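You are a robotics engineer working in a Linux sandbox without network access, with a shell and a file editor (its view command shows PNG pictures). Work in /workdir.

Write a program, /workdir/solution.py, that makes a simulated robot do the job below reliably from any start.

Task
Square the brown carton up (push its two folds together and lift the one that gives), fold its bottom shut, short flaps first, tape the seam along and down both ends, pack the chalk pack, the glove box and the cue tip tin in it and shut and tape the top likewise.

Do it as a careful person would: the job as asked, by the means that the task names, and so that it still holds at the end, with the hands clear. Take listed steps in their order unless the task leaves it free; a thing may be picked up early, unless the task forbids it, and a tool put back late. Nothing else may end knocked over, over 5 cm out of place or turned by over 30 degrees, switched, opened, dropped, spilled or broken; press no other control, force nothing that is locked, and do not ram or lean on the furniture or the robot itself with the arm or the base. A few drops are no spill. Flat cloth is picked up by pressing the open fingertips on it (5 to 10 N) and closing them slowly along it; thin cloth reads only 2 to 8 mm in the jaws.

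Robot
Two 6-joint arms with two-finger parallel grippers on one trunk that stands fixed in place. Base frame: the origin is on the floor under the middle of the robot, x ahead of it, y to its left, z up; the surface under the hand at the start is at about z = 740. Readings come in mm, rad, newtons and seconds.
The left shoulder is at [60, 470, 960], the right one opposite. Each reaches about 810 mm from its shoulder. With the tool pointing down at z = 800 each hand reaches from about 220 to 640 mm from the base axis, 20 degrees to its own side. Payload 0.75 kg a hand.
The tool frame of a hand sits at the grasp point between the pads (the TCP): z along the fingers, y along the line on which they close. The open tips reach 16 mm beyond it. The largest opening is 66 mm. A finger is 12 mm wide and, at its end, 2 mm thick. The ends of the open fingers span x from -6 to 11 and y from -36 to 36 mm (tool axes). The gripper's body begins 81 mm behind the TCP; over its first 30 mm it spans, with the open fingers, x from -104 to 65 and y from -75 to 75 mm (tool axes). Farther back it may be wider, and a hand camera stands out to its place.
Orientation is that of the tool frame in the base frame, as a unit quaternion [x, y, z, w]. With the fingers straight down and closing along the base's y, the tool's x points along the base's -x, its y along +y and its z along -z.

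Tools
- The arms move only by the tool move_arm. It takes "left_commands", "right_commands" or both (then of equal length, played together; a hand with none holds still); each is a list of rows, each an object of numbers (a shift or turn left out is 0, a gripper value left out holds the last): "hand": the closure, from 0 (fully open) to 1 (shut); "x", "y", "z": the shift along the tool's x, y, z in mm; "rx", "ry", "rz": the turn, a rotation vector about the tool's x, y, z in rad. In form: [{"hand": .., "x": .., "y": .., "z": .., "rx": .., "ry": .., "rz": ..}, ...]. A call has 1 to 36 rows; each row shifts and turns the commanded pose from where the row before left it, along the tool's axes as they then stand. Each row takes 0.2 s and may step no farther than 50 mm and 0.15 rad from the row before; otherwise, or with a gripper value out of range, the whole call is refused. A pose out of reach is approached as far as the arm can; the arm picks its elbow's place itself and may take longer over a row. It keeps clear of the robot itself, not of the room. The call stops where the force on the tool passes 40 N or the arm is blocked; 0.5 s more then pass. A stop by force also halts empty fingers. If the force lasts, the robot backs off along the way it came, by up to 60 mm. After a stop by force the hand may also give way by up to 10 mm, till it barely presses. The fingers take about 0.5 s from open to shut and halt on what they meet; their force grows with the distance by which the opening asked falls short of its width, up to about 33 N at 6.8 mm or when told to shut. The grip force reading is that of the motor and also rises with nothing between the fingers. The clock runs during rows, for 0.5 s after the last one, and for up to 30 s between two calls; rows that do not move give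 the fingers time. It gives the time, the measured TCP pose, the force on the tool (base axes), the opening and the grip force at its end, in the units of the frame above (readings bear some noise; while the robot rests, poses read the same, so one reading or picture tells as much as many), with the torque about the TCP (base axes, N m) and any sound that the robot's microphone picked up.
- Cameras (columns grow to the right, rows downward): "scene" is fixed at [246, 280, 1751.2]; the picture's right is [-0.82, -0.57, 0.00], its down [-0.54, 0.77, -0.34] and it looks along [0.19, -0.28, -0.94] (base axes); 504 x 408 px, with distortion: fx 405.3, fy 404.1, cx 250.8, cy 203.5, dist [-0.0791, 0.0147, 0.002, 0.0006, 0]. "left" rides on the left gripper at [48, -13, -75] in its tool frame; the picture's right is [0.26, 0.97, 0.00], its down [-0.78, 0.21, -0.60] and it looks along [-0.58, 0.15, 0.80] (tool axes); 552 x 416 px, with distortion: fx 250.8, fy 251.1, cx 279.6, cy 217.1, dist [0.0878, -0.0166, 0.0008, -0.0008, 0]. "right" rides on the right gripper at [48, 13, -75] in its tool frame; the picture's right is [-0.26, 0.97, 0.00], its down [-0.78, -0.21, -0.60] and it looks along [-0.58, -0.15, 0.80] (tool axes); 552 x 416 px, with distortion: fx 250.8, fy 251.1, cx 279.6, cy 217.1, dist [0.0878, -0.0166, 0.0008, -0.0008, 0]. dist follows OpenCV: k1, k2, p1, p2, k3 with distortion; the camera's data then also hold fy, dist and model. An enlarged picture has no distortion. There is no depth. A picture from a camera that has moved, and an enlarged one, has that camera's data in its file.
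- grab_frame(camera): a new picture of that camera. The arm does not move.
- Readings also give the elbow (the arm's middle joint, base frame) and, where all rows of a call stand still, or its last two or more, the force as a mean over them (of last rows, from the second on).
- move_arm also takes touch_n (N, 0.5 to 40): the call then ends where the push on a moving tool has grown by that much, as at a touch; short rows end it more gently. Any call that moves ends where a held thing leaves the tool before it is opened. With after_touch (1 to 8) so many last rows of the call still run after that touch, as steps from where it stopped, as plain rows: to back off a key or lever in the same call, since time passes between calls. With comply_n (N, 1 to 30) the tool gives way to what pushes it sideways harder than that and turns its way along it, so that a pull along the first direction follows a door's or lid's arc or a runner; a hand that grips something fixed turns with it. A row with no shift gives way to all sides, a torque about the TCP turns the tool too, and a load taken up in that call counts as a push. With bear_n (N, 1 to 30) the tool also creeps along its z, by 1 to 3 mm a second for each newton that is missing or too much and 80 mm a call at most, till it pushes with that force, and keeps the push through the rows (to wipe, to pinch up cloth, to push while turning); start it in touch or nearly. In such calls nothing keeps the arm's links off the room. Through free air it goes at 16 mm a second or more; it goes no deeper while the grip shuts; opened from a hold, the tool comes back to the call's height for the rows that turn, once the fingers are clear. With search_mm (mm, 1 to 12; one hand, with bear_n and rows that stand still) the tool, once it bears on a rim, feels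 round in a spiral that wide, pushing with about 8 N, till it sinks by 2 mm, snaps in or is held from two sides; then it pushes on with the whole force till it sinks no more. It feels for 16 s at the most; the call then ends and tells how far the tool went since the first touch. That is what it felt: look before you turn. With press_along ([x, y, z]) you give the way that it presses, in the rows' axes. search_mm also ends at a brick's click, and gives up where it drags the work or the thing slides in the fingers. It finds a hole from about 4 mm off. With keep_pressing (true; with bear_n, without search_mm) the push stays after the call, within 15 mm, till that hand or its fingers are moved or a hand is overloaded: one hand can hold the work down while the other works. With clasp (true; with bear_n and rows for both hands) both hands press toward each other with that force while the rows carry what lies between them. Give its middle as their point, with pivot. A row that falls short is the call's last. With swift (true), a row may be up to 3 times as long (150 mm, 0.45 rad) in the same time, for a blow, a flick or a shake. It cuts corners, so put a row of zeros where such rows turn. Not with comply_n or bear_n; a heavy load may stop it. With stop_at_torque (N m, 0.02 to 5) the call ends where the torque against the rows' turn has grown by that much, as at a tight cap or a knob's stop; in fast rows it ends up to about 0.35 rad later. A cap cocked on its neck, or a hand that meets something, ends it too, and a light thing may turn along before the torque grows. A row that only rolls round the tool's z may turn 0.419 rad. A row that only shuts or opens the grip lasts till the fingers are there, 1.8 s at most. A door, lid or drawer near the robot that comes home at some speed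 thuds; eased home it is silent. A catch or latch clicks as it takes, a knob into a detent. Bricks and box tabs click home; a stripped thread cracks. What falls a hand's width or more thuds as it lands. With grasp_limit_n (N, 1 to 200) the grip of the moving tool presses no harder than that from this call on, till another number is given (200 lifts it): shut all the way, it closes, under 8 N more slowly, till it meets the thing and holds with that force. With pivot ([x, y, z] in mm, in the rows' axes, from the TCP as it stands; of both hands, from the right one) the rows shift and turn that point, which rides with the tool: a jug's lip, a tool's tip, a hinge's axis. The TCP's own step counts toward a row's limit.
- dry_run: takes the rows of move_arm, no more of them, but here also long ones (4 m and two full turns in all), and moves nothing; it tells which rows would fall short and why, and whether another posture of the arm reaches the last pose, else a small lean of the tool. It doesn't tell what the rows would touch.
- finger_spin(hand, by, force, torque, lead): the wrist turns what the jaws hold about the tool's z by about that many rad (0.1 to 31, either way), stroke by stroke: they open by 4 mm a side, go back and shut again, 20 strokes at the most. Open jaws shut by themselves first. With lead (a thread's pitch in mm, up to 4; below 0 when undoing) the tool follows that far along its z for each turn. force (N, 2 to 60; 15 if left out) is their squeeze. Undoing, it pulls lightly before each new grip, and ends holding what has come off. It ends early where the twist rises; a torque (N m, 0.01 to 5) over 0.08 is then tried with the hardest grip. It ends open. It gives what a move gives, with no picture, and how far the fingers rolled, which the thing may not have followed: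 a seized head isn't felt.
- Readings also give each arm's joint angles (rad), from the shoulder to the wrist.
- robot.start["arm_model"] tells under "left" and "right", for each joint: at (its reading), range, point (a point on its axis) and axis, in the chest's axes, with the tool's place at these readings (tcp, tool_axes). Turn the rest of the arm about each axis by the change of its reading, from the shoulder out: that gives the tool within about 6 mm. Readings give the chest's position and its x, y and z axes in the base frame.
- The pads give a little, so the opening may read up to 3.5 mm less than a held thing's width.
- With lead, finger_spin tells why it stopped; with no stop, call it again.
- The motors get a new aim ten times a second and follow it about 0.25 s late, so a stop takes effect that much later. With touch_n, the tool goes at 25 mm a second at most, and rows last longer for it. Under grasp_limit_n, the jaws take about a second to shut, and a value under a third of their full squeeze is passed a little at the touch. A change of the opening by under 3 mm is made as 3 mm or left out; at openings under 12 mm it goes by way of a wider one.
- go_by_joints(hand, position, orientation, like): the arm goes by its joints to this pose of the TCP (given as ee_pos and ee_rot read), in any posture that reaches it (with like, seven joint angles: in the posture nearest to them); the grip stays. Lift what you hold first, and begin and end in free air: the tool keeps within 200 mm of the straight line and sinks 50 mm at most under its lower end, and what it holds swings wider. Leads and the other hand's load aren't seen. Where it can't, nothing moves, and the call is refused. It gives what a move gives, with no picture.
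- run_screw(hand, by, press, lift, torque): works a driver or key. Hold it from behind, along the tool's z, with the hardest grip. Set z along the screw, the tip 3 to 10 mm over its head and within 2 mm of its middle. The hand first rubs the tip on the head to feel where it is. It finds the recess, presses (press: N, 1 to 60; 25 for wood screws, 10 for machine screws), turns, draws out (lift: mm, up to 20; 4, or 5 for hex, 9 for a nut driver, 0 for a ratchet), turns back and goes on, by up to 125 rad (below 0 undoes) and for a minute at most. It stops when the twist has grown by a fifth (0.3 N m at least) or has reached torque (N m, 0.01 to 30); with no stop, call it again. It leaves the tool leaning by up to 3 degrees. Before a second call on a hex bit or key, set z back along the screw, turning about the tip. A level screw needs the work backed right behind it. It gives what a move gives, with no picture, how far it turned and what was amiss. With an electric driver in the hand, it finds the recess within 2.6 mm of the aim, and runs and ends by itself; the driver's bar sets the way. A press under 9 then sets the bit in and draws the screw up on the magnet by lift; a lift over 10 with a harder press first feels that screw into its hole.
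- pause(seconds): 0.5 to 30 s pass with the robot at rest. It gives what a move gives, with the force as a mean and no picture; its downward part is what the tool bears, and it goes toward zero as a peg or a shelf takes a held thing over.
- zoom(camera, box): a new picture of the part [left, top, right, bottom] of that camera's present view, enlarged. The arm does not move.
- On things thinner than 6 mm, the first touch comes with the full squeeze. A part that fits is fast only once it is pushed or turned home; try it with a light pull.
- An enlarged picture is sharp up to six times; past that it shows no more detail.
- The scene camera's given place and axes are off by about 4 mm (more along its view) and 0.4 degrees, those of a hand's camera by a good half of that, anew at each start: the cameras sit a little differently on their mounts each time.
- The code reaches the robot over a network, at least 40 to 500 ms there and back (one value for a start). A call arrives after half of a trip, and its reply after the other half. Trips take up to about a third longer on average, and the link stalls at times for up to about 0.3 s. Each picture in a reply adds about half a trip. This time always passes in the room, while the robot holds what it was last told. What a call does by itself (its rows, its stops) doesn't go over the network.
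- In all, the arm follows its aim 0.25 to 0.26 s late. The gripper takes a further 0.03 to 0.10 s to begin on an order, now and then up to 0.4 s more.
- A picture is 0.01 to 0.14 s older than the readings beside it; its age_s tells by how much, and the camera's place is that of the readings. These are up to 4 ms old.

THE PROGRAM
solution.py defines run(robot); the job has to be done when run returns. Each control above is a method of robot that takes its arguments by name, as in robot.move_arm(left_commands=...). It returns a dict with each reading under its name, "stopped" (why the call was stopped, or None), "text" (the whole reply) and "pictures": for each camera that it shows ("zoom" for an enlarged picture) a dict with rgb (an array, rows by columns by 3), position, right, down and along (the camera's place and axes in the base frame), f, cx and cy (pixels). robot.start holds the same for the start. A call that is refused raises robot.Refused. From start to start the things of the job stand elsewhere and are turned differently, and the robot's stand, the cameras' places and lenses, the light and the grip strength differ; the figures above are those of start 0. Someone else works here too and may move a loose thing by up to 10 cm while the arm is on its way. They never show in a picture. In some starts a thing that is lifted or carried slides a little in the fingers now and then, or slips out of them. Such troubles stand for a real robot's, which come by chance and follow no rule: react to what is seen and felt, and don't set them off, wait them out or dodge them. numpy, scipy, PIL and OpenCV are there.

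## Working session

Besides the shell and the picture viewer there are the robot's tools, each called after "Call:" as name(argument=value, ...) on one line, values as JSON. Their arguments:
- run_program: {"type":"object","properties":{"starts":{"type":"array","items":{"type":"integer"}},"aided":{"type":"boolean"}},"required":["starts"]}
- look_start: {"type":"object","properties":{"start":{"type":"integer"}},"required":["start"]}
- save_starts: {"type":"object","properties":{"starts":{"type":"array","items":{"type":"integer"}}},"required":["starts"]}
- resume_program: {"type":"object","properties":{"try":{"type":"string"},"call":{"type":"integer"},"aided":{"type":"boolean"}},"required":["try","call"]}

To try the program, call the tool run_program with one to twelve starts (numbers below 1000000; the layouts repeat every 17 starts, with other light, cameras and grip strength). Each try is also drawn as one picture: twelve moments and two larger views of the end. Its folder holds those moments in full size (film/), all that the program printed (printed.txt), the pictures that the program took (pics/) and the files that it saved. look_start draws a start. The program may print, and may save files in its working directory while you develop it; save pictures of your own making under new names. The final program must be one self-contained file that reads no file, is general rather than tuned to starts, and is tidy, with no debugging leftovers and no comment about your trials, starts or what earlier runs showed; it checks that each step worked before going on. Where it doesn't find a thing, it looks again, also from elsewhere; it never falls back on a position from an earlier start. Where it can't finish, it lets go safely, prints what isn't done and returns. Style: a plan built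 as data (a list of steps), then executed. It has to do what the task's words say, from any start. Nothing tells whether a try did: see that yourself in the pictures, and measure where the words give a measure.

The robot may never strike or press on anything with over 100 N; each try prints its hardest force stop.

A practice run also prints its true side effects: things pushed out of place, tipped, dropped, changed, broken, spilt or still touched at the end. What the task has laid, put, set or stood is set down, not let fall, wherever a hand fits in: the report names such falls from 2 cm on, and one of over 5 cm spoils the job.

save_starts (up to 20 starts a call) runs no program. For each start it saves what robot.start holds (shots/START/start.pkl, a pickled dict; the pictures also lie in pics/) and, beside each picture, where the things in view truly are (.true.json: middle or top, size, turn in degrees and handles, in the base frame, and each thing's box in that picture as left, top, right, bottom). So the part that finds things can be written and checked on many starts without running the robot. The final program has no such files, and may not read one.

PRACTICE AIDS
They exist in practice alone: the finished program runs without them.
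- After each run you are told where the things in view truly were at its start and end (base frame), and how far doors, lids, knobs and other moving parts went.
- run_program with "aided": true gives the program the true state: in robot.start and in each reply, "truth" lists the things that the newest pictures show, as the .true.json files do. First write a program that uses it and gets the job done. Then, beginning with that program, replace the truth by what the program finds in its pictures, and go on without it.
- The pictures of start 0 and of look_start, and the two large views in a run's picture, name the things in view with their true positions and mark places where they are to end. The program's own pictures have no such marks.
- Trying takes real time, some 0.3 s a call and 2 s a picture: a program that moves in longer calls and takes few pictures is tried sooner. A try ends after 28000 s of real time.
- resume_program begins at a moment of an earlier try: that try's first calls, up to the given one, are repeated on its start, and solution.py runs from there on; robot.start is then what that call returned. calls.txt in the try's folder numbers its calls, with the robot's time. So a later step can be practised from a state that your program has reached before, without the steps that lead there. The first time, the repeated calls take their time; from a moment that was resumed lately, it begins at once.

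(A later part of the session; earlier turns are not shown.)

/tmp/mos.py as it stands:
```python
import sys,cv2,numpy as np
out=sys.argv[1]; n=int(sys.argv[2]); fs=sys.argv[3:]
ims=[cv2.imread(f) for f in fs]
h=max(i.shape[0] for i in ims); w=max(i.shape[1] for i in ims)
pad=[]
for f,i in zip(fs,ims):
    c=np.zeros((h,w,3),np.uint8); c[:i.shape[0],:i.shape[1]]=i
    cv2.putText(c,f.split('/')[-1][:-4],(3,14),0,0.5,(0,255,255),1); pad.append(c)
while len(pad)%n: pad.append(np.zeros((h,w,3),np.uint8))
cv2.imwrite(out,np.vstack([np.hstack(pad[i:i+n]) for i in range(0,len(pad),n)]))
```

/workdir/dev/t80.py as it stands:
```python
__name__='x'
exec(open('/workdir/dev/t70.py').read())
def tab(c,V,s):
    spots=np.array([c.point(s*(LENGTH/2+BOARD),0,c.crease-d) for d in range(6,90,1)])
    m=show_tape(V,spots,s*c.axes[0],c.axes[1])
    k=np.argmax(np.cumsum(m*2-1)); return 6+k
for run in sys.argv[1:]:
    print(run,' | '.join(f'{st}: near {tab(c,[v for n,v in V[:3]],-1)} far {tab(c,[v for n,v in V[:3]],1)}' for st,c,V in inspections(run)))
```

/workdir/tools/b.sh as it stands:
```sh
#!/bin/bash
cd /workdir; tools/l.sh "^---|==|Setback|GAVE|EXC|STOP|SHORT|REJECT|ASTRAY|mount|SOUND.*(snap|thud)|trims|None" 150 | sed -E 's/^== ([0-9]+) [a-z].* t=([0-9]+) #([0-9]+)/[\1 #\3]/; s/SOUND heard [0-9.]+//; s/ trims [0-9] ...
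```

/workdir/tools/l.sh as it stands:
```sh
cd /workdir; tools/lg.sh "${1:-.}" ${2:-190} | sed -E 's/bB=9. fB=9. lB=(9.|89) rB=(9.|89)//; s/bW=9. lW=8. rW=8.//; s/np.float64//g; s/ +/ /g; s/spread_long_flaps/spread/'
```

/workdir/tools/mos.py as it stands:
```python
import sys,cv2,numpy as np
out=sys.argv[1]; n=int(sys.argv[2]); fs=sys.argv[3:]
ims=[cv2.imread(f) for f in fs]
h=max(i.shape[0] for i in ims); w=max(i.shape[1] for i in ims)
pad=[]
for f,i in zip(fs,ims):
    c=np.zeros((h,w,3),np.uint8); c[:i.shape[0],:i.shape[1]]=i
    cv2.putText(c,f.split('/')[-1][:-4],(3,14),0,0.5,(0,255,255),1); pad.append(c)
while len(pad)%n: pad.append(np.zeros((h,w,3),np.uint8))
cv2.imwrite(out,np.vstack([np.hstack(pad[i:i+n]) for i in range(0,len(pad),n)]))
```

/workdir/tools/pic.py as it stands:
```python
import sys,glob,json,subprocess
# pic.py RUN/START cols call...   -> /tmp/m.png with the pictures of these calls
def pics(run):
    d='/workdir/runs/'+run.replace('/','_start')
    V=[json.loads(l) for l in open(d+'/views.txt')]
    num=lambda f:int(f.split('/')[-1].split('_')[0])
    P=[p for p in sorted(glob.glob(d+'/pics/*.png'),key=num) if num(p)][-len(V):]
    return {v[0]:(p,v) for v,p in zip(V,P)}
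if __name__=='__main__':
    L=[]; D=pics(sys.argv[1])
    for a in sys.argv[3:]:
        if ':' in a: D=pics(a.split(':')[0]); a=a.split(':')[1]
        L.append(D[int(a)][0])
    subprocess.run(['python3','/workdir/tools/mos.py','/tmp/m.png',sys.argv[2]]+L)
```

Call:
run_program(starts=[92,93,86,94,95,96,97,98], aided=true)

```text
start 92: the program ran to its end; ended at 965 s after 515 calls; force stops 0; side effects: none; picture: runs/105_start92/film.png
truly, at the start (base frame, mm): brown carton middle [344.0, -6.0, 742.0], turned -88.0 degrees; chalk pack middle [431.0, 296.0, 753.0], turned -161.0 degrees; brown carton inside top [300.0, -8.0, 818.0], turned -88.0 degrees; glove box middle [658.0, 181.0, 756.0], turned 106.0 degrees; cue tip tin middle [549.0, -10.0, 752.0], turned -177.0 degrees; brown carton back wall middle [350.0, -156.0, 751.0], turned to 178.0 degrees (shut 90.0, open 0.0); brown carton back bottom flap middle [261.0, -159.0, 751.0], turned to 0.0 degrees (shut 90.0, open 0.0); brown carton back top flap middle [439.0, -152.0, 751.0], turned to 0.0 degrees (shut 90.0, open 0.0); brown carton left wall middle [343.0, 29.0, 748.0], turned to 2.0 degrees (shut 90.0, open 0.0); brown carton front bottom flap middle [256.0, -9.0, 742.0], turned to 0.0 degrees (shut 90.0, open 0.0); brown carton front top flap middle [433.0, -2.0, 742.0], turned to 0.0 degrees (shut 90.0, open 0.0); brown carton left bottom flap middle [258.0, 26.0, 748.0], turned to 0.0 degrees (shut 90.0, open 0.0); brown carton left top flap middle [428.0, 33.0, 748.0], turned to 0.0 degrees (shut 90.0, open 0.0); red tape gun middle [437.0, -422.0, 769.0], turned 0.0 degrees; leaflet middle [770.0, -132.0, 873.0], turned -80.0 degrees
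truly, at the end (base frame, mm): brown carton middle [365.0, -35.0, 792.0], turned 6.0 degrees; brown carton back top flap middle [384.0, -150.0, 843.0], turned to 90.3 degrees (shut 90.0, open 0.0); brown carton left top flap middle [303.0, -118.0, 839.0], turned to 90.0 degrees (shut 90.0, open 0.0); brown carton front top flap middle [369.0, -73.0, 843.0], turned to 90.3 degrees (shut 90.0, open 0.0); brown carton back wall middle [388.0, -188.0, 792.0], turned to 92.5 degrees (shut 90.0, open 0.0); brown carton right top flap middle [450.0, -105.0, 839.0], turned to 90.1 degrees (shut 90.0, open 0.0); brown carton left wall middle [265.0, -124.0, 792.0], turned to 87.5 degrees (shut 90.0, open 0.0); brown carton right wall middle [488.0, -100.0, 792.0], turned to 87.5 degrees (shut 90.0, open 0.0)
truly, parts that move: brown carton back wall turns from 90 (shut) to 0 (open) degrees: 178 at the start, 45 to 178 on the way, 92.5 at the end; brown carton back bottom flap turns from 90 (shut) to 0 (open) degrees: 0 at the start, 0 to 90.3 on the way, 90 at the end; brown carton back top flap turns from 90 (shut) to 0 (open) degrees: 0 at the start, -49.8 to 90.3 on the way, 90.3 at the end; brown carton left wall turns from 90 (shut) to 0 (open) degrees: 2 at the start, 2 to 135 on the way, 87.5 at the end; brown carton front bottom flap turns from 90 (shut) to 0 (open) degrees: 0 at the start, -1.2 to 90.3 on the way, 90 at the end; brown carton front top flap turns from 90 (shut) to 0 (open) degrees: 0 at the start, -49 to 90.3 on the way, 90.3 at the end; brown carton left bottom flap turns from 90 (shut) to 0 (open) degrees: 0 at the start, 0 to 149.7 on the way, 89.7 at the end; brown carton left top flap turns from 90 (shut) to 0 (open) degrees: 0 at the start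, 0 to 150.9 on the way, 90 at the end

start 93: the program ran to its end; ended at 897 s after 496 calls; force stops 0; side effects: none; picture: runs/105_start93/film.png
truly, at the start (base frame, mm): brown carton middle [455.0, -55.0, 742.0], turned -90.0 degrees; chalk pack middle [616.0, 193.0, 753.0], turned -109.0 degrees; brown carton inside top [410.0, -55.0, 818.0], turned -90.0 degrees; glove box middle [497.0, 154.0, 756.0], turned -129.0 degrees; cue tip tin middle [409.0, 254.0, 752.0], turned 49.0 degrees; brown carton front bottom flap middle [366.0, -55.0, 742.0], turned to 0.0 degrees (shut 90.0, open 0.0); brown carton left bottom flap middle [370.0, -20.0, 748.0], turned to 0.0 degrees (shut 90.0, open 0.0); brown carton back bottom flap middle [366.0, -205.0, 751.0], turned to 0.0 degrees (shut 90.0, open 0.0); brown carton left wall middle [455.0, -20.0, 748.0], turned to 2.0 degrees (shut 90.0, open 0.0); brown carton back wall middle [455.0, -205.0, 751.0], turned to 178.0 degrees (shut 90.0, open 0.0); brown carton right bottom flap middle [370.0, -240.0, 744.0], turned to -0.0 degrees (shut 90.0, open 0.0); brown carton right wall middle [455.0, -240.0, 744.0], turned to 2.0 degrees (shut 90.0, open 0.0); brown carton left top flap middle [540.0, -20.0, 748.0], turned to 0.0 degrees (shut 90.0, open 0.0); brown carton front top flap middle [544.0, -55.0, 742.0], turned to 0.0 degrees (shut 90.0, open 0.0); brown carton back top flap middle [544.0, -205.0, 751.0], turned to 0.0 degrees (shut 90.0, open 0.0); brown carton right top flap middle [540.0, -240.0, 744.0], turned to -0.0 degrees (shut 90.0, open 0.0)
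truly, at the end (base frame, mm): brown carton middle [361.0, -40.0, 792.0], turned 5.0 degrees; brown carton back top flap middle [378.0, -154.0, 843.0], turned to 90.2 degrees (shut 90.0, open 0.0); brown carton left top flap middle [298.0, -121.0, 839.0], turned to 90.0 degrees (shut 90.0, open 0.0); brown carton front top flap middle [365.0, -78.0, 843.0], turned to 90.3 degrees (shut 90.0, open 0.0); brown carton back wall middle [382.0, -192.0, 792.0], turned to 92.6 degrees (shut 90.0, open 0.0); brown carton right top flap middle [445.0, -111.0, 839.0], turned to 90.0 degrees (shut 90.0, open 0.0); brown carton left wall middle [260.0, -126.0, 792.0], turned to 87.4 degrees (shut 90.0, open 0.0); brown carton back bottom flap middle [378.0, -154.0, 742.0], turned to 90.0 degrees (shut 90.0, open 0.0); brown carton right wall middle [483.0, -106.0, 792.0], turned to 87.4 degrees (shut 90.0, open 0.0)
truly, parts that move: brown carton front bottom flap turns from 90 (shut) to 0 (open) degrees: 0 at the start, -1.8 to 90.3 on the way, 90 at the end; brown carton left bottom flap turns from 90 (shut) to 0 (open) degrees: 0 at the start, 0 to 149.9 on the way, 89.7 at the end; brown carton back bottom flap turns from 90 (shut) to 0 (open) degrees: 0 at the start, 0 to 90.3 on the way, 90 at the end; brown carton left wall turns from 90 (shut) to 0 (open) degrees: 2 at the start, 2 to 135 on the way, 87.4 at the end; brown carton back wall turns from 90 (shut) to 0 (open) degrees: 178 at the start, 45 to 178 on the way, 92.6 at the end; brown carton right bottom flap turns from 90 (shut) to 0 (open) degrees: -0 at the start, -0 to 149.9 on the way, 89.7 at the end; brown carton right wall turns from 90 (shut) to 0 (open) degrees: 2 at the start, 2 to 135 on the way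, 87.4 at the end; brown carton left top flap turns from 90 (shut) to 0 (open) degrees: 0 at the start, 0 to 150.6 on the way, 90 at the end

start 86: the program ran to its end; ended at 744 s after 435 calls; force stops 0; side effects: none; picture: runs/105_start86/film.png
truly, at the start (base frame, mm): brown carton middle [384.0, -36.0, 742.0], turned -93.0 degrees; chalk pack middle [556.0, 270.0, 753.0], turned -160.0 degrees; brown carton inside top [340.0, -34.0, 818.0], turned -93.0 degrees; glove box middle [427.0, 231.0, 756.0], turned -108.0 degrees; cue tip tin middle [412.0, 334.0, 752.0], turned -95.0 degrees; brown carton left bottom flap middle [301.0, 3.0, 748.0], turned to 0.0 degrees (shut 90.0, open 0.0); brown carton front bottom flap middle [296.0, -32.0, 742.0], turned to 0.0 degrees (shut 90.0, open 0.0); brown carton left wall middle [386.0, -1.0, 748.0], turned to 2.0 degrees (shut 90.0, open 0.0); brown carton back bottom flap middle [289.0, -182.0, 751.0], turned to 0.0 degrees (shut 90.0, open 0.0); brown carton back wall middle [378.0, -186.0, 751.0], turned to 178.0 degrees (shut 90.0, open 0.0); brown carton left top flap middle [471.0, -5.0, 748.0], turned to 0.0 degrees (shut 90.0, open 0.0); brown carton front top flap middle [473.0, -40.0, 742.0], turned to 0.0 degrees (shut 90.0, open 0.0); brown carton back top flap middle [467.0, -190.0, 751.0], turned to 0.0 degrees (shut 90.0, open 0.0)
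truly, at the end (base frame, mm): brown carton middle [395.0, -192.0, 792.0], turned -173.0 degrees; brown carton front top flap middle [391.0, -154.0, 843.0], turned to 90.3 degrees (shut 90.0, open 0.0); brown carton right top flap middle [310.0, -123.0, 839.0], turned to 90.2 degrees (shut 90.0, open 0.0); brown carton back top flap middle [376.0, -78.0, 843.0], turned to 90.2 degrees (shut 90.0, open 0.0); brown carton left top flap middle [457.0, -109.0, 839.0], turned to 90.0 degrees (shut 90.0, open 0.0); brown carton right wall middle [272.0, -129.0, 792.0], turned to 87.6 degrees (shut 90.0, open 0.0); brown carton back wall middle [372.0, -40.0, 792.0], turned to 92.4 degrees (shut 90.0, open 0.0); brown carton left wall middle [495.0, -103.0, 792.0], turned to 87.6 degrees (shut 90.0, open 0.0)
truly, parts that move: brown carton left bottom flap turns from 90 (shut) to 0 (open) degrees: 0 at the start, 0 to 149.8 on the way, 89.7 at the end; brown carton front bottom flap turns from 90 (shut) to 0 (open) degrees: 0 at the start, -1.7 to 90.3 on the way, 90 at the end; brown carton left wall turns from 90 (shut) to 0 (open) degrees: 2 at the start, 2 to 135 on the way, 87.6 at the end; brown carton back bottom flap turns from 90 (shut) to 0 (open) degrees: 0 at the start, -0.6 to 90.3 on the way, 90 at the end; brown carton back wall turns from 90 (shut) to 0 (open) degrees: 178 at the start, 45 to 178 on the way, 92.4 at the end; brown carton left top flap turns from 90 (shut) to 0 (open) degrees: 0 at the start, 0 to 151.1 on the way, 90 at the end; brown carton front top flap turns from 90 (shut) to 0 (open) degrees: 0 at the start, -48.6 to 90.3 on the way, 90.3 at the end; brown carton back top flap turns from 90 (shut) to 0 (open) degrees: 0 at the start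, -46 to 90.3 on the way, 90.2 at the end

start 94: the program ran to its end; ended at 868 s after 501 calls; force stops 0; side effects: none; picture: runs/105_start94/film.png
truly, at the start (base frame, mm): brown carton middle [419.0, -29.0, 742.0], turned -76.0 degrees; chalk pack middle [553.0, 288.0, 753.0], turned -11.0 degrees; brown carton inside top [376.0, -40.0, 818.0], turned -76.0 degrees; glove box middle [358.0, 341.0, 756.0], turned 113.0 degrees; cue tip tin middle [397.0, 142.0, 752.0], turned -5.0 degrees; brown carton left bottom flap middle [328.0, -16.0, 748.0], turned to 0.0 degrees (shut 90.0, open 0.0); brown carton front bottom flap middle [333.0, -51.0, 742.0], turned to 0.0 degrees (shut 90.0, open 0.0); brown carton left wall middle [410.0, 5.0, 748.0], turned to 2.0 degrees (shut 90.0, open 0.0); brown carton back bottom flap middle [370.0, -196.0, 751.0], turned to 0.0 degrees (shut 90.0, open 0.0); brown carton back wall middle [456.0, -174.0, 751.0], turned to 178.0 degrees (shut 90.0, open 0.0); brown carton left top flap middle [493.0, 26.0, 748.0], turned to 0.0 degrees (shut 90.0, open 0.0); brown carton front top flap middle [505.0, -7.0, 742.0], turned to 0.0 degrees (shut 90.0, open 0.0); brown carton back top flap middle [542.0, -152.0, 751.0], turned to 0.0 degrees (shut 90.0, open 0.0); red tape gun middle [505.0, -352.0, 769.0], turned -4.0 degrees
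truly, at the end (base frame, mm): brown carton middle [392.0, -193.0, 792.0], turned -174.0 degrees; brown carton front top flap middle [387.0, -155.0, 843.0], turned to 90.3 degrees (shut 90.0, open 0.0); brown carton right top flap middle [307.0, -124.0, 839.0], turned to 90.1 degrees (shut 90.0, open 0.0); brown carton back top flap middle [373.0, -79.0, 843.0], turned to 90.3 degrees (shut 90.0, open 0.0); brown carton left top flap middle [454.0, -110.0, 839.0], turned to 90.2 degrees (shut 90.0, open 0.0); brown carton right wall middle [269.0, -129.0, 792.0], turned to 87.7 degrees (shut 90.0, open 0.0); brown carton back wall middle [369.0, -41.0, 792.0], turned to 92.3 degrees (shut 90.0, open 0.0); brown carton left wall middle [491.0, -104.0, 792.0], turned to 87.7 degrees (shut 90.0, open 0.0)
truly, parts that move: brown carton left bottom flap turns from 90 (shut) to 0 (open) degrees: 0 at the start, 0 to 150.4 on the way, 89.7 at the end; brown carton front bottom flap turns from 90 (shut) to 0 (open) degrees: 0 at the start, -1.8 to 90.3 on the way, 90 at the end; brown carton left wall turns from 90 (shut) to 0 (open) degrees: 2 at the start, 2 to 135 on the way, 87.7 at the end; brown carton back bottom flap turns from 90 (shut) to 0 (open) degrees: 0 at the start, 0 to 90.3 on the way, 90 at the end; brown carton back wall turns from 90 (shut) to 0 (open) degrees: 178 at the start, 45 to 178 on the way, 92.3 at the end; brown carton left top flap turns from 90 (shut) to 0 (open) degrees: 0 at the start, 0 to 151.2 on the way, 90.2 at the end; brown carton front top flap turns from 90 (shut) to 0 (open) degrees: 0 at the start, -46.7 to 90.3 on the way, 90.3 at the end; brown carton back top flap turns from 90 (shut) to 0 (open) degrees: 0 at the start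, -48.2 to 90.3 on the way, 90.3 at the end

start 95: the program ran to its end; ended at 842 s after 461 calls; force stops 0; side effects: none; picture: runs/105_start95/film.png
truly, at the start (base frame, mm): chalk pack middle [542.0, 228.0, 753.0], turned -133.0 degrees; brown carton inside top [287.0, -62.0, 818.0], turned -79.0 degrees; glove box middle [420.0, 133.0, 756.0], turned 118.0 degrees; cue tip tin middle [294.0, 215.0, 752.0], turned -159.0 degrees; brown carton left bottom flap middle [240.0, -35.0, 748.0], turned to 0.0 degrees (shut 90.0, open 0.0); brown carton front bottom flap middle [243.0, -70.0, 742.0], turned to 0.0 degrees (shut 90.0, open 0.0); brown carton left wall middle [323.0, -19.0, 748.0], turned to 2.0 degrees (shut 90.0, open 0.0); brown carton back bottom flap middle [273.0, -217.0, 751.0], turned to 0.0 degrees (shut 90.0, open 0.0); brown carton back wall middle [360.0, -200.0, 751.0], turned to 178.0 degrees (shut 90.0, open 0.0); brown carton left top flap middle [407.0, -2.0, 748.0], turned to 0.0 degrees (shut 90.0, open 0.0); brown carton front top flap middle [417.0, -35.0, 742.0], turned to 0.0 degrees (shut 90.0, open 0.0); brown carton back top flap middle [447.0, -182.0, 751.0], turned to 0.0 degrees (shut 90.0, open 0.0)
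truly, at the end (base frame, mm): brown carton middle [371.0, -42.0, 792.0], turned 6.0 degrees; brown carton back top flap middle [389.0, -156.0, 843.0], turned to 90.2 degrees (shut 90.0, open 0.0); brown carton left top flap middle [309.0, -124.0, 839.0], turned to 90.0 degrees (shut 90.0, open 0.0); brown carton front top flap middle [375.0, -80.0, 843.0], turned to 90.3 degrees (shut 90.0, open 0.0); brown carton back wall middle [393.0, -194.0, 792.0], turned to 92.5 degrees (shut 90.0, open 0.0); brown carton right top flap middle [455.0, -112.0, 839.0], turned to 90.1 degrees (shut 90.0, open 0.0); brown carton left wall middle [271.0, -130.0, 792.0], turned to 87.5 degrees (shut 90.0, open 0.0); brown carton right wall middle [493.0, -107.0, 792.0], turned to 87.5 degrees (shut 90.0, open 0.0)
truly, parts that move: brown carton left bottom flap turns from 90 (shut) to 0 (open) degrees: 0 at the start, 0 to 150.6 on the way, 89.7 at the end; brown carton front bottom flap turns from 90 (shut) to 0 (open) degrees: 0 at the start, -0.2 to 90.3 on the way, 90 at the end; brown carton left wall turns from 90 (shut) to 0 (open) degrees: 2 at the start, 2 to 135 on the way, 87.5 at the end; brown carton back bottom flap turns from 90 (shut) to 0 (open) degrees: 0 at the start, 0 to 90.3 on the way, 90 at the end; brown carton back wall turns from 90 (shut) to 0 (open) degrees: 178 at the start, 45 to 178 on the way, 92.5 at the end; brown carton left top flap turns from 90 (shut) to 0 (open) degrees: 0 at the start, 0 to 150.5 on the way, 90 at the end; brown carton front top flap turns from 90 (shut) to 0 (open) degrees: 0 at the start, -51.1 to 90.3 on the way, 90.3 at the end; brown carton back top flap turns from 90 (shut) to 0 (open) degrees: 0 at the start, -47.7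 to 90.3 on the way, 90.2 at the end

start 96: the program ran to its end; ended at 1140 s after 527 calls; force stops 0; side effects: none; picture: runs/105_start96/film.png
truly, at the start (base frame, mm): brown carton middle [427.0, -50.0, 742.0], turned -80.0 degrees; chalk pack middle [603.0, 145.0, 753.0], turned 176.0 degrees; brown carton inside top [383.0, -57.0, 818.0], turned -80.0 degrees; glove box middle [424.0, 163.0, 756.0], turned -155.0 degrees; cue tip tin middle [281.0, 214.0, 752.0], turned 167.0 degrees; brown carton left bottom flap middle [337.0, -29.0, 748.0], turned to 0.0 degrees (shut 90.0, open 0.0); brown carton front bottom flap middle [339.0, -64.0, 742.0], turned to 0.0 degrees (shut 90.0, open 0.0); brown carton left wall middle [421.0, -15.0, 748.0], turned to 2.0 degrees (shut 90.0, open 0.0); brown carton back bottom flap middle [364.0, -212.0, 751.0], turned to 0.0 degrees (shut 90.0, open 0.0); brown carton right bottom flap middle [374.0, -246.0, 744.0], turned to -0.0 degrees (shut 90.0, open 0.0); brown carton back wall middle [452.0, -197.0, 751.0], turned to 178.0 degrees (shut 90.0, open 0.0); brown carton left top flap middle [505.0, -1.0, 748.0], turned to 0.0 degrees (shut 90.0, open 0.0); brown carton front top flap middle [515.0, -35.0, 742.0], turned to 0.0 degrees (shut 90.0, open 0.0); brown carton right wall middle [458.0, -232.0, 744.0], turned to 2.0 degrees (shut 90.0, open 0.0); brown carton back top flap middle [539.0, -183.0, 751.0], turned to 0.0 degrees (shut 90.0, open 0.0); brown carton right top flap middle [541.0, -218.0, 744.0], turned to -0.0 degrees (shut 90.0, open 0.0)
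truly, at the end (base frame, mm): brown carton middle [390.0, -190.0, 792.0], turned -172.0 degrees; brown carton front top flap middle [385.0, -152.0, 843.0], turned to 90.3 degrees (shut 90.0, open 0.0); brown carton right top flap middle [303.0, -123.0, 839.0], turned to 90.1 degrees (shut 90.0, open 0.0); brown carton back top flap middle [368.0, -77.0, 843.0], turned to 90.3 degrees (shut 90.0, open 0.0); brown carton left top flap middle [450.0, -106.0, 839.0], turned to 90.2 degrees (shut 90.0, open 0.0); brown carton right wall middle [266.0, -130.0, 792.0], turned to 87.5 degrees (shut 90.0, open 0.0); brown carton back wall middle [363.0, -39.0, 792.0], turned to 92.5 degrees (shut 90.0, open 0.0); brown carton front bottom flap middle [385.0, -152.0, 742.0], turned to 90.0 degrees (shut 90.0, open 0.0); brown carton left wall middle [487.0, -99.0, 792.0], turned to 87.5 degrees (shut 90.0, open 0.0)
truly, parts that move: brown carton left bottom flap turns from 90 (shut) to 0 (open) degrees: 0 at the start, 0 to 149.9 on the way, 89.7 at the end; brown carton front bottom flap turns from 90 (shut) to 0 (open) degrees: 0 at the start, -1.4 to 90.3 on the way, 90 at the end; brown carton left wall turns from 90 (shut) to 0 (open) degrees: 2 at the start, 2 to 135 on the way, 87.5 at the end; brown carton back bottom flap turns from 90 (shut) to 0 (open) degrees: 0 at the start, -1.1 to 90.3 on the way, 90 at the end; brown carton right bottom flap turns from 90 (shut) to 0 (open) degrees: -0 at the start, -0 to 150 on the way, 89.7 at the end; brown carton back wall turns from 90 (shut) to 0 (open) degrees: 178 at the start, 45 to 178 on the way, 92.5 at the end; brown carton left top flap turns from 90 (shut) to 0 (open) degrees: 0 at the start, 0 to 151.1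 on the way, 90.2 at the end; brown carton front top flap turns from 90 (shut) to 0 (open) degrees: 0 at the start, -56.3 to 90.3 on the way, 90.3 at the end

start 97: the program ran to its end; ended at 1024 s after 537 calls; force stops 0; side effects: none; picture: runs/105_start97/film.png
truly, at the start (base frame, mm): brown carton middle [465.0, -129.0, 742.0], turned -101.0 degrees; chalk pack middle [553.0, 269.0, 753.0], turned -41.0 degrees; brown carton inside top [422.0, -120.0, 818.0], turned -101.0 degrees; glove box middle [413.0, 80.0, 756.0], turned -8.0 degrees; cue tip tin middle [390.0, 192.0, 752.0], turned -8.0 degrees; brown carton front bottom flap middle [378.0, -112.0, 742.0], turned to 0.0 degrees (shut 90.0, open 0.0); brown carton left bottom flap middle [389.0, -78.0, 748.0], turned to 0.0 degrees (shut 90.0, open 0.0); brown carton back bottom flap middle [348.0, -259.0, 751.0], turned to 0.0 degrees (shut 90.0, open 0.0); brown carton left wall middle [472.0, -95.0, 748.0], turned to 2.0 degrees (shut 90.0, open 0.0); brown carton back wall middle [436.0, -276.0, 751.0], turned to 178.0 degrees (shut 90.0, open 0.0); brown carton left top flap middle [555.0, -112.0, 748.0], turned to 0.0 degrees (shut 90.0, open 0.0); brown carton front top flap middle [552.0, -147.0, 742.0], turned to 0.0 degrees (shut 90.0, open 0.0); brown carton back top flap middle [523.0, -294.0, 751.0], turned to 0.0 degrees (shut 90.0, open 0.0)
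truly, at the end (base frame, mm): brown carton middle [382.0, -192.0, 792.0], turned -174.0 degrees; brown carton front top flap middle [378.0, -154.0, 843.0], turned to 90.3 degrees (shut 90.0, open 0.0); brown carton right top flap middle [297.0, -122.0, 839.0], turned to 90.1 degrees (shut 90.0, open 0.0); brown carton back top flap middle [363.0, -78.0, 843.0], turned to 90.3 degrees (shut 90.0, open 0.0); brown carton left top flap middle [444.0, -110.0, 839.0], turned to 90.2 degrees (shut 90.0, open 0.0); brown carton right wall middle [259.0, -127.0, 792.0], turned to 87.5 degrees (shut 90.0, open 0.0); brown carton back wall middle [359.0, -40.0, 792.0], turned to 92.5 degrees (shut 90.0, open 0.0); brown carton left wall middle [482.0, -104.0, 792.0], turned to 87.5 degrees (shut 90.0, open 0.0)
truly, parts that move: brown carton front bottom flap turns from 90 (shut) to 0 (open) degrees: 0 at the start, -2.9 to 90.3 on the way, 90 at the end; brown carton left bottom flap turns from 90 (shut) to 0 (open) degrees: 0 at the start, 0 to 150.1 on the way, 89.7 at the end; brown carton back bottom flap turns from 90 (shut) to 0 (open) degrees: 0 at the start, -1.5 to 90.3 on the way, 90 at the end; brown carton left wall turns from 90 (shut) to 0 (open) degrees: 2 at the start, 2 to 135 on the way, 87.5 at the end; brown carton back wall turns from 90 (shut) to 0 (open) degrees: 178 at the start, 45 to 178 on the way, 92.5 at the end; brown carton left top flap turns from 90 (shut) to 0 (open) degrees: 0 at the start, 0 to 150.7 on the way, 90.2 at the end; brown carton front top flap turns from 90 (shut) to 0 (open) degrees: 0 at the start, -46.2 to 90.3 on the way, 90.3 at the end; brown carton back top flap turns from 90 (shut) to 0 (open) degrees: 0 at the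 start, -49.2 to 90.3 on the way, 90.3 at the end

start 98: the program ran to its end; ended at 849 s after 464 calls; force stops 0; side effects: none; picture: runs/105_start98/film.png
truly, at the start (base frame, mm): brown carton middle [455.0, -55.0, 742.0], turned -90.0 degrees; chalk pack middle [620.0, 269.0, 753.0], turned -163.0 degrees; brown carton inside top [410.0, -55.0, 818.0], turned -90.0 degrees; glove box middle [552.0, 107.0, 756.0], turned 0.0 degrees; cue tip tin middle [470.0, 214.0, 752.0], turned 68.0 degrees; brown carton back bottom flap middle [366.0, -205.0, 751.0], turned to 0.0 degrees (shut 90.0, open 0.0); brown carton front bottom flap middle [366.0, -55.0, 742.0], turned to 0.0 degrees (shut 90.0, open 0.0); brown carton left bottom flap middle [370.0, -20.0, 748.0], turned to 0.0 degrees (shut 90.0, open 0.0); brown carton back wall middle [455.0, -205.0, 751.0], turned to 178.0 degrees (shut 90.0, open 0.0); brown carton left wall middle [455.0, -20.0, 748.0], turned to 2.0 degrees (shut 90.0, open 0.0); brown carton back top flap middle [544.0, -205.0, 751.0], turned to 0.0 degrees (shut 90.0, open 0.0); brown carton front top flap middle [544.0, -55.0, 742.0], turned to 0.0 degrees (shut 90.0, open 0.0); brown carton left top flap middle [540.0, -20.0, 748.0], turned to 0.0 degrees (shut 90.0, open 0.0)
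truly, at the end (base frame, mm): brown carton middle [397.0, -189.0, 792.0], turned -173.0 degrees; brown carton front top flap middle [392.0, -151.0, 843.0], turned to 90.3 degrees (shut 90.0, open 0.0); brown carton right top flap middle [310.0, -121.0, 839.0], turned to 90.1 degrees (shut 90.0, open 0.0); brown carton back top flap middle [375.0, -75.0, 843.0], turned to 90.3 degrees (shut 90.0, open 0.0); brown carton left top flap middle [457.0, -105.0, 839.0], turned to 90.0 degrees (shut 90.0, open 0.0); brown carton right wall middle [273.0, -127.0, 792.0], turned to 87.4 degrees (shut 90.0, open 0.0); brown carton back wall middle [370.0, -37.0, 792.0], turned to 92.6 degrees (shut 90.0, open 0.0); brown carton left wall middle [494.0, -98.0, 792.0], turned to 87.4 degrees (shut 90.0, open 0.0)
truly, parts that move: brown carton back bottom flap turns from 90 (shut) to 0 (open) degrees: 0 at the start, 0 to 90.3 on the way, 90 at the end; brown carton front bottom flap turns from 90 (shut) to 0 (open) degrees: 0 at the start, -1.7 to 90.3 on the way, 90 at the end; brown carton left bottom flap turns from 90 (shut) to 0 (open) degrees: 0 at the start, 0 to 150.2 on the way, 89.7 at the end; brown carton back wall turns from 90 (shut) to 0 (open) degrees: 178 at the start, 45 to 178 on the way, 92.6 at the end; brown carton left wall turns from 90 (shut) to 0 (open) degrees: 2 at the start, 2 to 135 on the way, 87.4 at the end; brown carton back top flap turns from 90 (shut) to 0 (open) degrees: 0 at the start, -48.8 to 90.3 on the way, 90.3 at the end; brown carton front top flap turns from 90 (shut) to 0 (open) degrees: 0 at the start, -47.6 to 90.3 on the way, 90.3 at the end; brown carton left top flap turns from 90 (shut) to 0 (open) degrees: 0 at the start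, 0 to 151 on the way, 90 at the end
```

```bash
cd /workdir; tools/b.sh | sed -E 's/\[[0-9]+ #[0-9]+\] //g' | cut -c1-420; python3 dev/t80.py 105/{92,93,86,94,95,96,97,98}
```

```text
01:57:46 
--- runs/105_start86 res 0.32 mount droop 72 @184 n74 s1.00 x-0 snap mount droop 67 @399 n70 s0.97 x-1 snap == end t=744 #435 
--- runs/105_start92 res 0.15 mount droop 72 @217 n70 s1.00 x2 snap thud 
STOP 664.8 stopped in row 8 (left hand): the held thing left the tool; the commanded pose is now the measured one 
Setback while trying to pack the cue tip tin: a move was stopped: stopped in row 8 (left hand): the held thing left the tool; the commanded pose is no mount droop 72 @479 n73 s0.89 x2 snap == end t=965 #515 
--- runs/105_start93 res 0.17 mount droop 72 @226 n76 s1.00 x-1 snap 
carton #269 [374.8 -125.9 1.4 93.1 90 90 90 90 ] n47 s0.85 d1.4 REJECT err [7.1 -0.6 0.4] bt=2 
carton #424 [374.9 -116.5 6.1 87.5 -27.5 84 71.9 84 ] n42 s0.93 d1.6 REJECT err [6.2 0.9 1.1] bt=-27 ft=-24 lt=89 rt=88 bW=93 mount droop 70 @457 n74 s1.00 x-1 snap == end t=897 #496 
--- runs/105_start94 res 0.19 mount droop 65 @217 n66 s0.94 x1 snap mount droop 68 @447 n70 s0.93 x1 snap == end t=868 #501 
--- runs/105_start95 res 0.29 mount droop 78 @203 n80 s0.96 x2 snap mount droop 75 @423 n76 s1.00 x1 snap == end t=842 #461 
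--- runs/105_start96 res 0.20 mount droop 64 @233 n62 s0.94 x0 snap 
STOP 717.4 stopped in row 7 (left hand): the held thing left the tool; the commanded pose is now the measured one 
Setback while trying to pack the glove box: a move was stopped: stopped in row 7 (left hand): the held thing left the tool; the commanded pose is now 
STOP 978.7 stopped in row 6 (right hand): the held thing left the tool; the commanded pose is now the measured one 
Setback while trying to tape the top: a move was stopped: stopped in row 6 (right hand): the held thing left the tool; the commanded pose is now the m mount droop 65 @490 n65 s0.98 x2 rip, snap == end t=1140 #527 
--- runs/105_start97 
carton #83 [467 -126.7 -11 2 0 0 0 0 ] n410 s1.00 d2.6 err None bW=178 lW=2 res 0.20 mount droop 63 @211 n61 s0.94 x2 snap 
STOP 439.7 stopped in row 1 (right hand): the held thing left the tool; the commanded pose is now the measured one 
Setback while trying to lay the tape gun down: a move was stopped: stopped in row 1 (right hand): the held thing left the tool; the commanded pose is 
STOP 837.3 stopped in row 14 (right hand): the held thing left the tool; the commanded pose is now the measured one 
Setback while trying to tape the top: a move was stopped: stopped in row 14 (right hand): the held thing left the tool; the commanded pose is now the mount droop 66 @500 n69 s0.97 x-0 snap == end t=1024 #537 
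--- runs/105_start98 res 0.21 mount droop 80 @202 n79 s0.98 x1 snap glove box #274 None n0 s0.00 d10.0 err None [338 225 756] glove box #302 None n0 s0.00 d10.0 err None [338 225 756] mount droop 81 @425 n78 s0.94 x1 snap == end t=849 #464 
105/92 8: near 68 far 59 | 18: near 89 far 84
105/93 8: near 62 far 58 | 18: near 89 far 89
105/86 8: near 63 far 55 | 18: near 89 far 69
105/94 8: near 58 far 60 | 18: near 89 far 89
105/95 8: near 65 far 56 | 18: near 89 far 82
105/96 8: near 61 far 58 | 18: near 89 far 85
105/97 8: near 62 far 58 | 18: near 89 far 89
105/98 8: near 62 far 59 | 18: near 89 far 46
```

```bash
cd /workdir; grep -A7 "STOP" runs/105_start9[267]/log.txt -h | cut -c1-150 | grep -v Setback; n=$(grep -A1 "== 18" runs/105_start98/log.txt | grep -o "carton #[0-9]*" | grep -o "[0-9]*"); python3 tools/pic.py 105/98 3 $((n+2)) $((n+3)) $((n+4))
```

```text
  STOP 664.8 stopped in row 8 (left hand): the held thing left the tool; the commanded pose is now the measured one
  carton #362 [399.3 -24.2  -0.4  87.2 -24.9   0.5 -24.9  -0.9] n319 s0.96 d1.3  err [-3.7 -4.  -0.4]  bB=90 rB=90 bt=-26 ft=-26 bW=92 rW=88 gl[-21. -
  cue tip tin #371 [358.4 155.4  -0. ] m179 err [ 0.4 -4.6 -0. ] 
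  cue tip tin #374 [359.  156.4  -0. ] m64 err [ 1.  -3.6  0. ] 
  cue tip tin #387 [367.4 219.1 -30. ] m192 err [ 0.4 -4.9  0. ] 
  cue tip tin #390 [368.7 219.3   0. ] m129 err [ 1.7 -4.7 -0. ] 
  carton #399 [399.1 -22.8   0.   87.9 -26.5   1.  -23.5   0.1] n149 s0.97 d1.9  err [-3.9 -2.5  0. ]  bB=90 fB=90 lB=90 rB=90 bt=-26 ft=-26 bW=92 lW=
--
  STOP 717.4 stopped in row 7 (left hand): the held thing left the tool; the commanded pose is now the measured one
  carton #344 [400.1 -21.3   0.5  87.4 -29.5   0.8 -26.8  -0.2] n261 s0.97 d1.3  err [ 4.5  2.  -0.5]  bB=90 rB=90 bt=-28 ft=-31 bW=93 rW=87 ch[-37. -
  cue tip tin #347 [287.7 215.2  -0. ] m40 err [ 6.7  1.2 -0. ] 
  glove box #347 [437.6 225.7  -7.8] m165 err [8.6 0.7 0.2] 
  glove box #350 [436.4 226.3  -8.1] m175 err [ 7.4  1.3 -0.1] 
  carton #359 [398.9 -20.6   0.5  87.6 -29.7   0.  -32.7  -0.5] n166 s0.97 d1.8  err [ 3.3  2.7 -0.5]  bB=90 fB=90 lB=90 rB=90 bt=-28 ft=-31 bW=93 lW=
== 13 pack the cue tip tin t=785 #370
--
  STOP 978.7 stopped in row 6 (right hand): the held thing left the tool; the commanded pose is now the measured one
  tape gun #471 [ 457.3 -425.4   -6.3] m1994 err [ 7.3 -0.4  0.7] 
  carton #475 [ 381.3 -117.7    6.4   87.5   52.6   88.    52.8   88. ] n285 s0.98 d1.2  err [ 4.7  1.1 -0.6]  bB=90 fB=90 rB=90 bt=53 ft=53 lt=90 rt=
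  tape gun #478 [ 457.2 -425.2   -6.3] m1911 err [ 7.2 -0.2  0.7] 
  tape gun #481 [ 456.9 -425.5   -6.6] m1616 err [ 6.9 -0.5  0.4] 
  mount droop 65 @490 n65 s0.98 x2
  carton #494 [ 380.6 -117.9    6.5   87.4   52.6   88.    52.9   88. ] n180 s0.93 d0.8  err [ 3.9  0.9 -0.5]  bB=90 fB=90 rB=90 bt=53 ft=53 lt=90 rt=
--
  STOP 439.7 stopped in row 1 (right hand): the held thing left the tool; the commanded pose is now the measured one
  upturned tape gun #236 [ 361.5 -368.7  179.3] m1021 err [ 4.5  0.3 -0.7] 
  upturned tape gun #239 [ 361.7 -368.8  179.3] m1029 err [ 4.7  0.2 -0.7] 
  upturned tape gun #242 [ 361.9 -370.3 -179.7] m637 err [ 4.9 -1.3  0.3] 
  tape gun #258 [ 465.4 -531.6  -17.3] m2019 err [ 6.4 -1.6 -0.3] 
  tape gun #261 [ 465.4 -531.3  -17.3] m1935 err [ 6.4 -1.3 -0.3] 
== 8 check the bottom's tape t=500 #261
--
  STOP 837.3 stopped in row 14 (right hand): the held thing left the tool; the commanded pose is now the measured one
  tape gun #463 [ 479.2 -536.1  -17.2] m2069 err [ 6.2 -1.1 -0.2] 
  tape gun #466 [ 479.2 -536.1  -17.2] m2039 err [ 6.2 -1.1 -0.2] 
  tape gun #469 [ 477.  -535.7  -16.9] m2182 err [ 4.  -0.7  0.1] 
  tape gun #481 [ 456.4 -529.5  -17.7] m1991 err [ 7.4 -1.5 -0.7] 
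  carton #485 [ 376.1 -116.2    5.5   87.5   54.    88.    52.4   88. ] n237 s0.99 d1.3  err [ 2.1  0.5 -0.5]  bB=90 fB=90 lB=90 bt=53 ft=53 lt=90 rt=
  tape gun #488 [ 456.7 -529.8  -17.8] m2041 err [ 7.7 -1.8 -0.8] 
```

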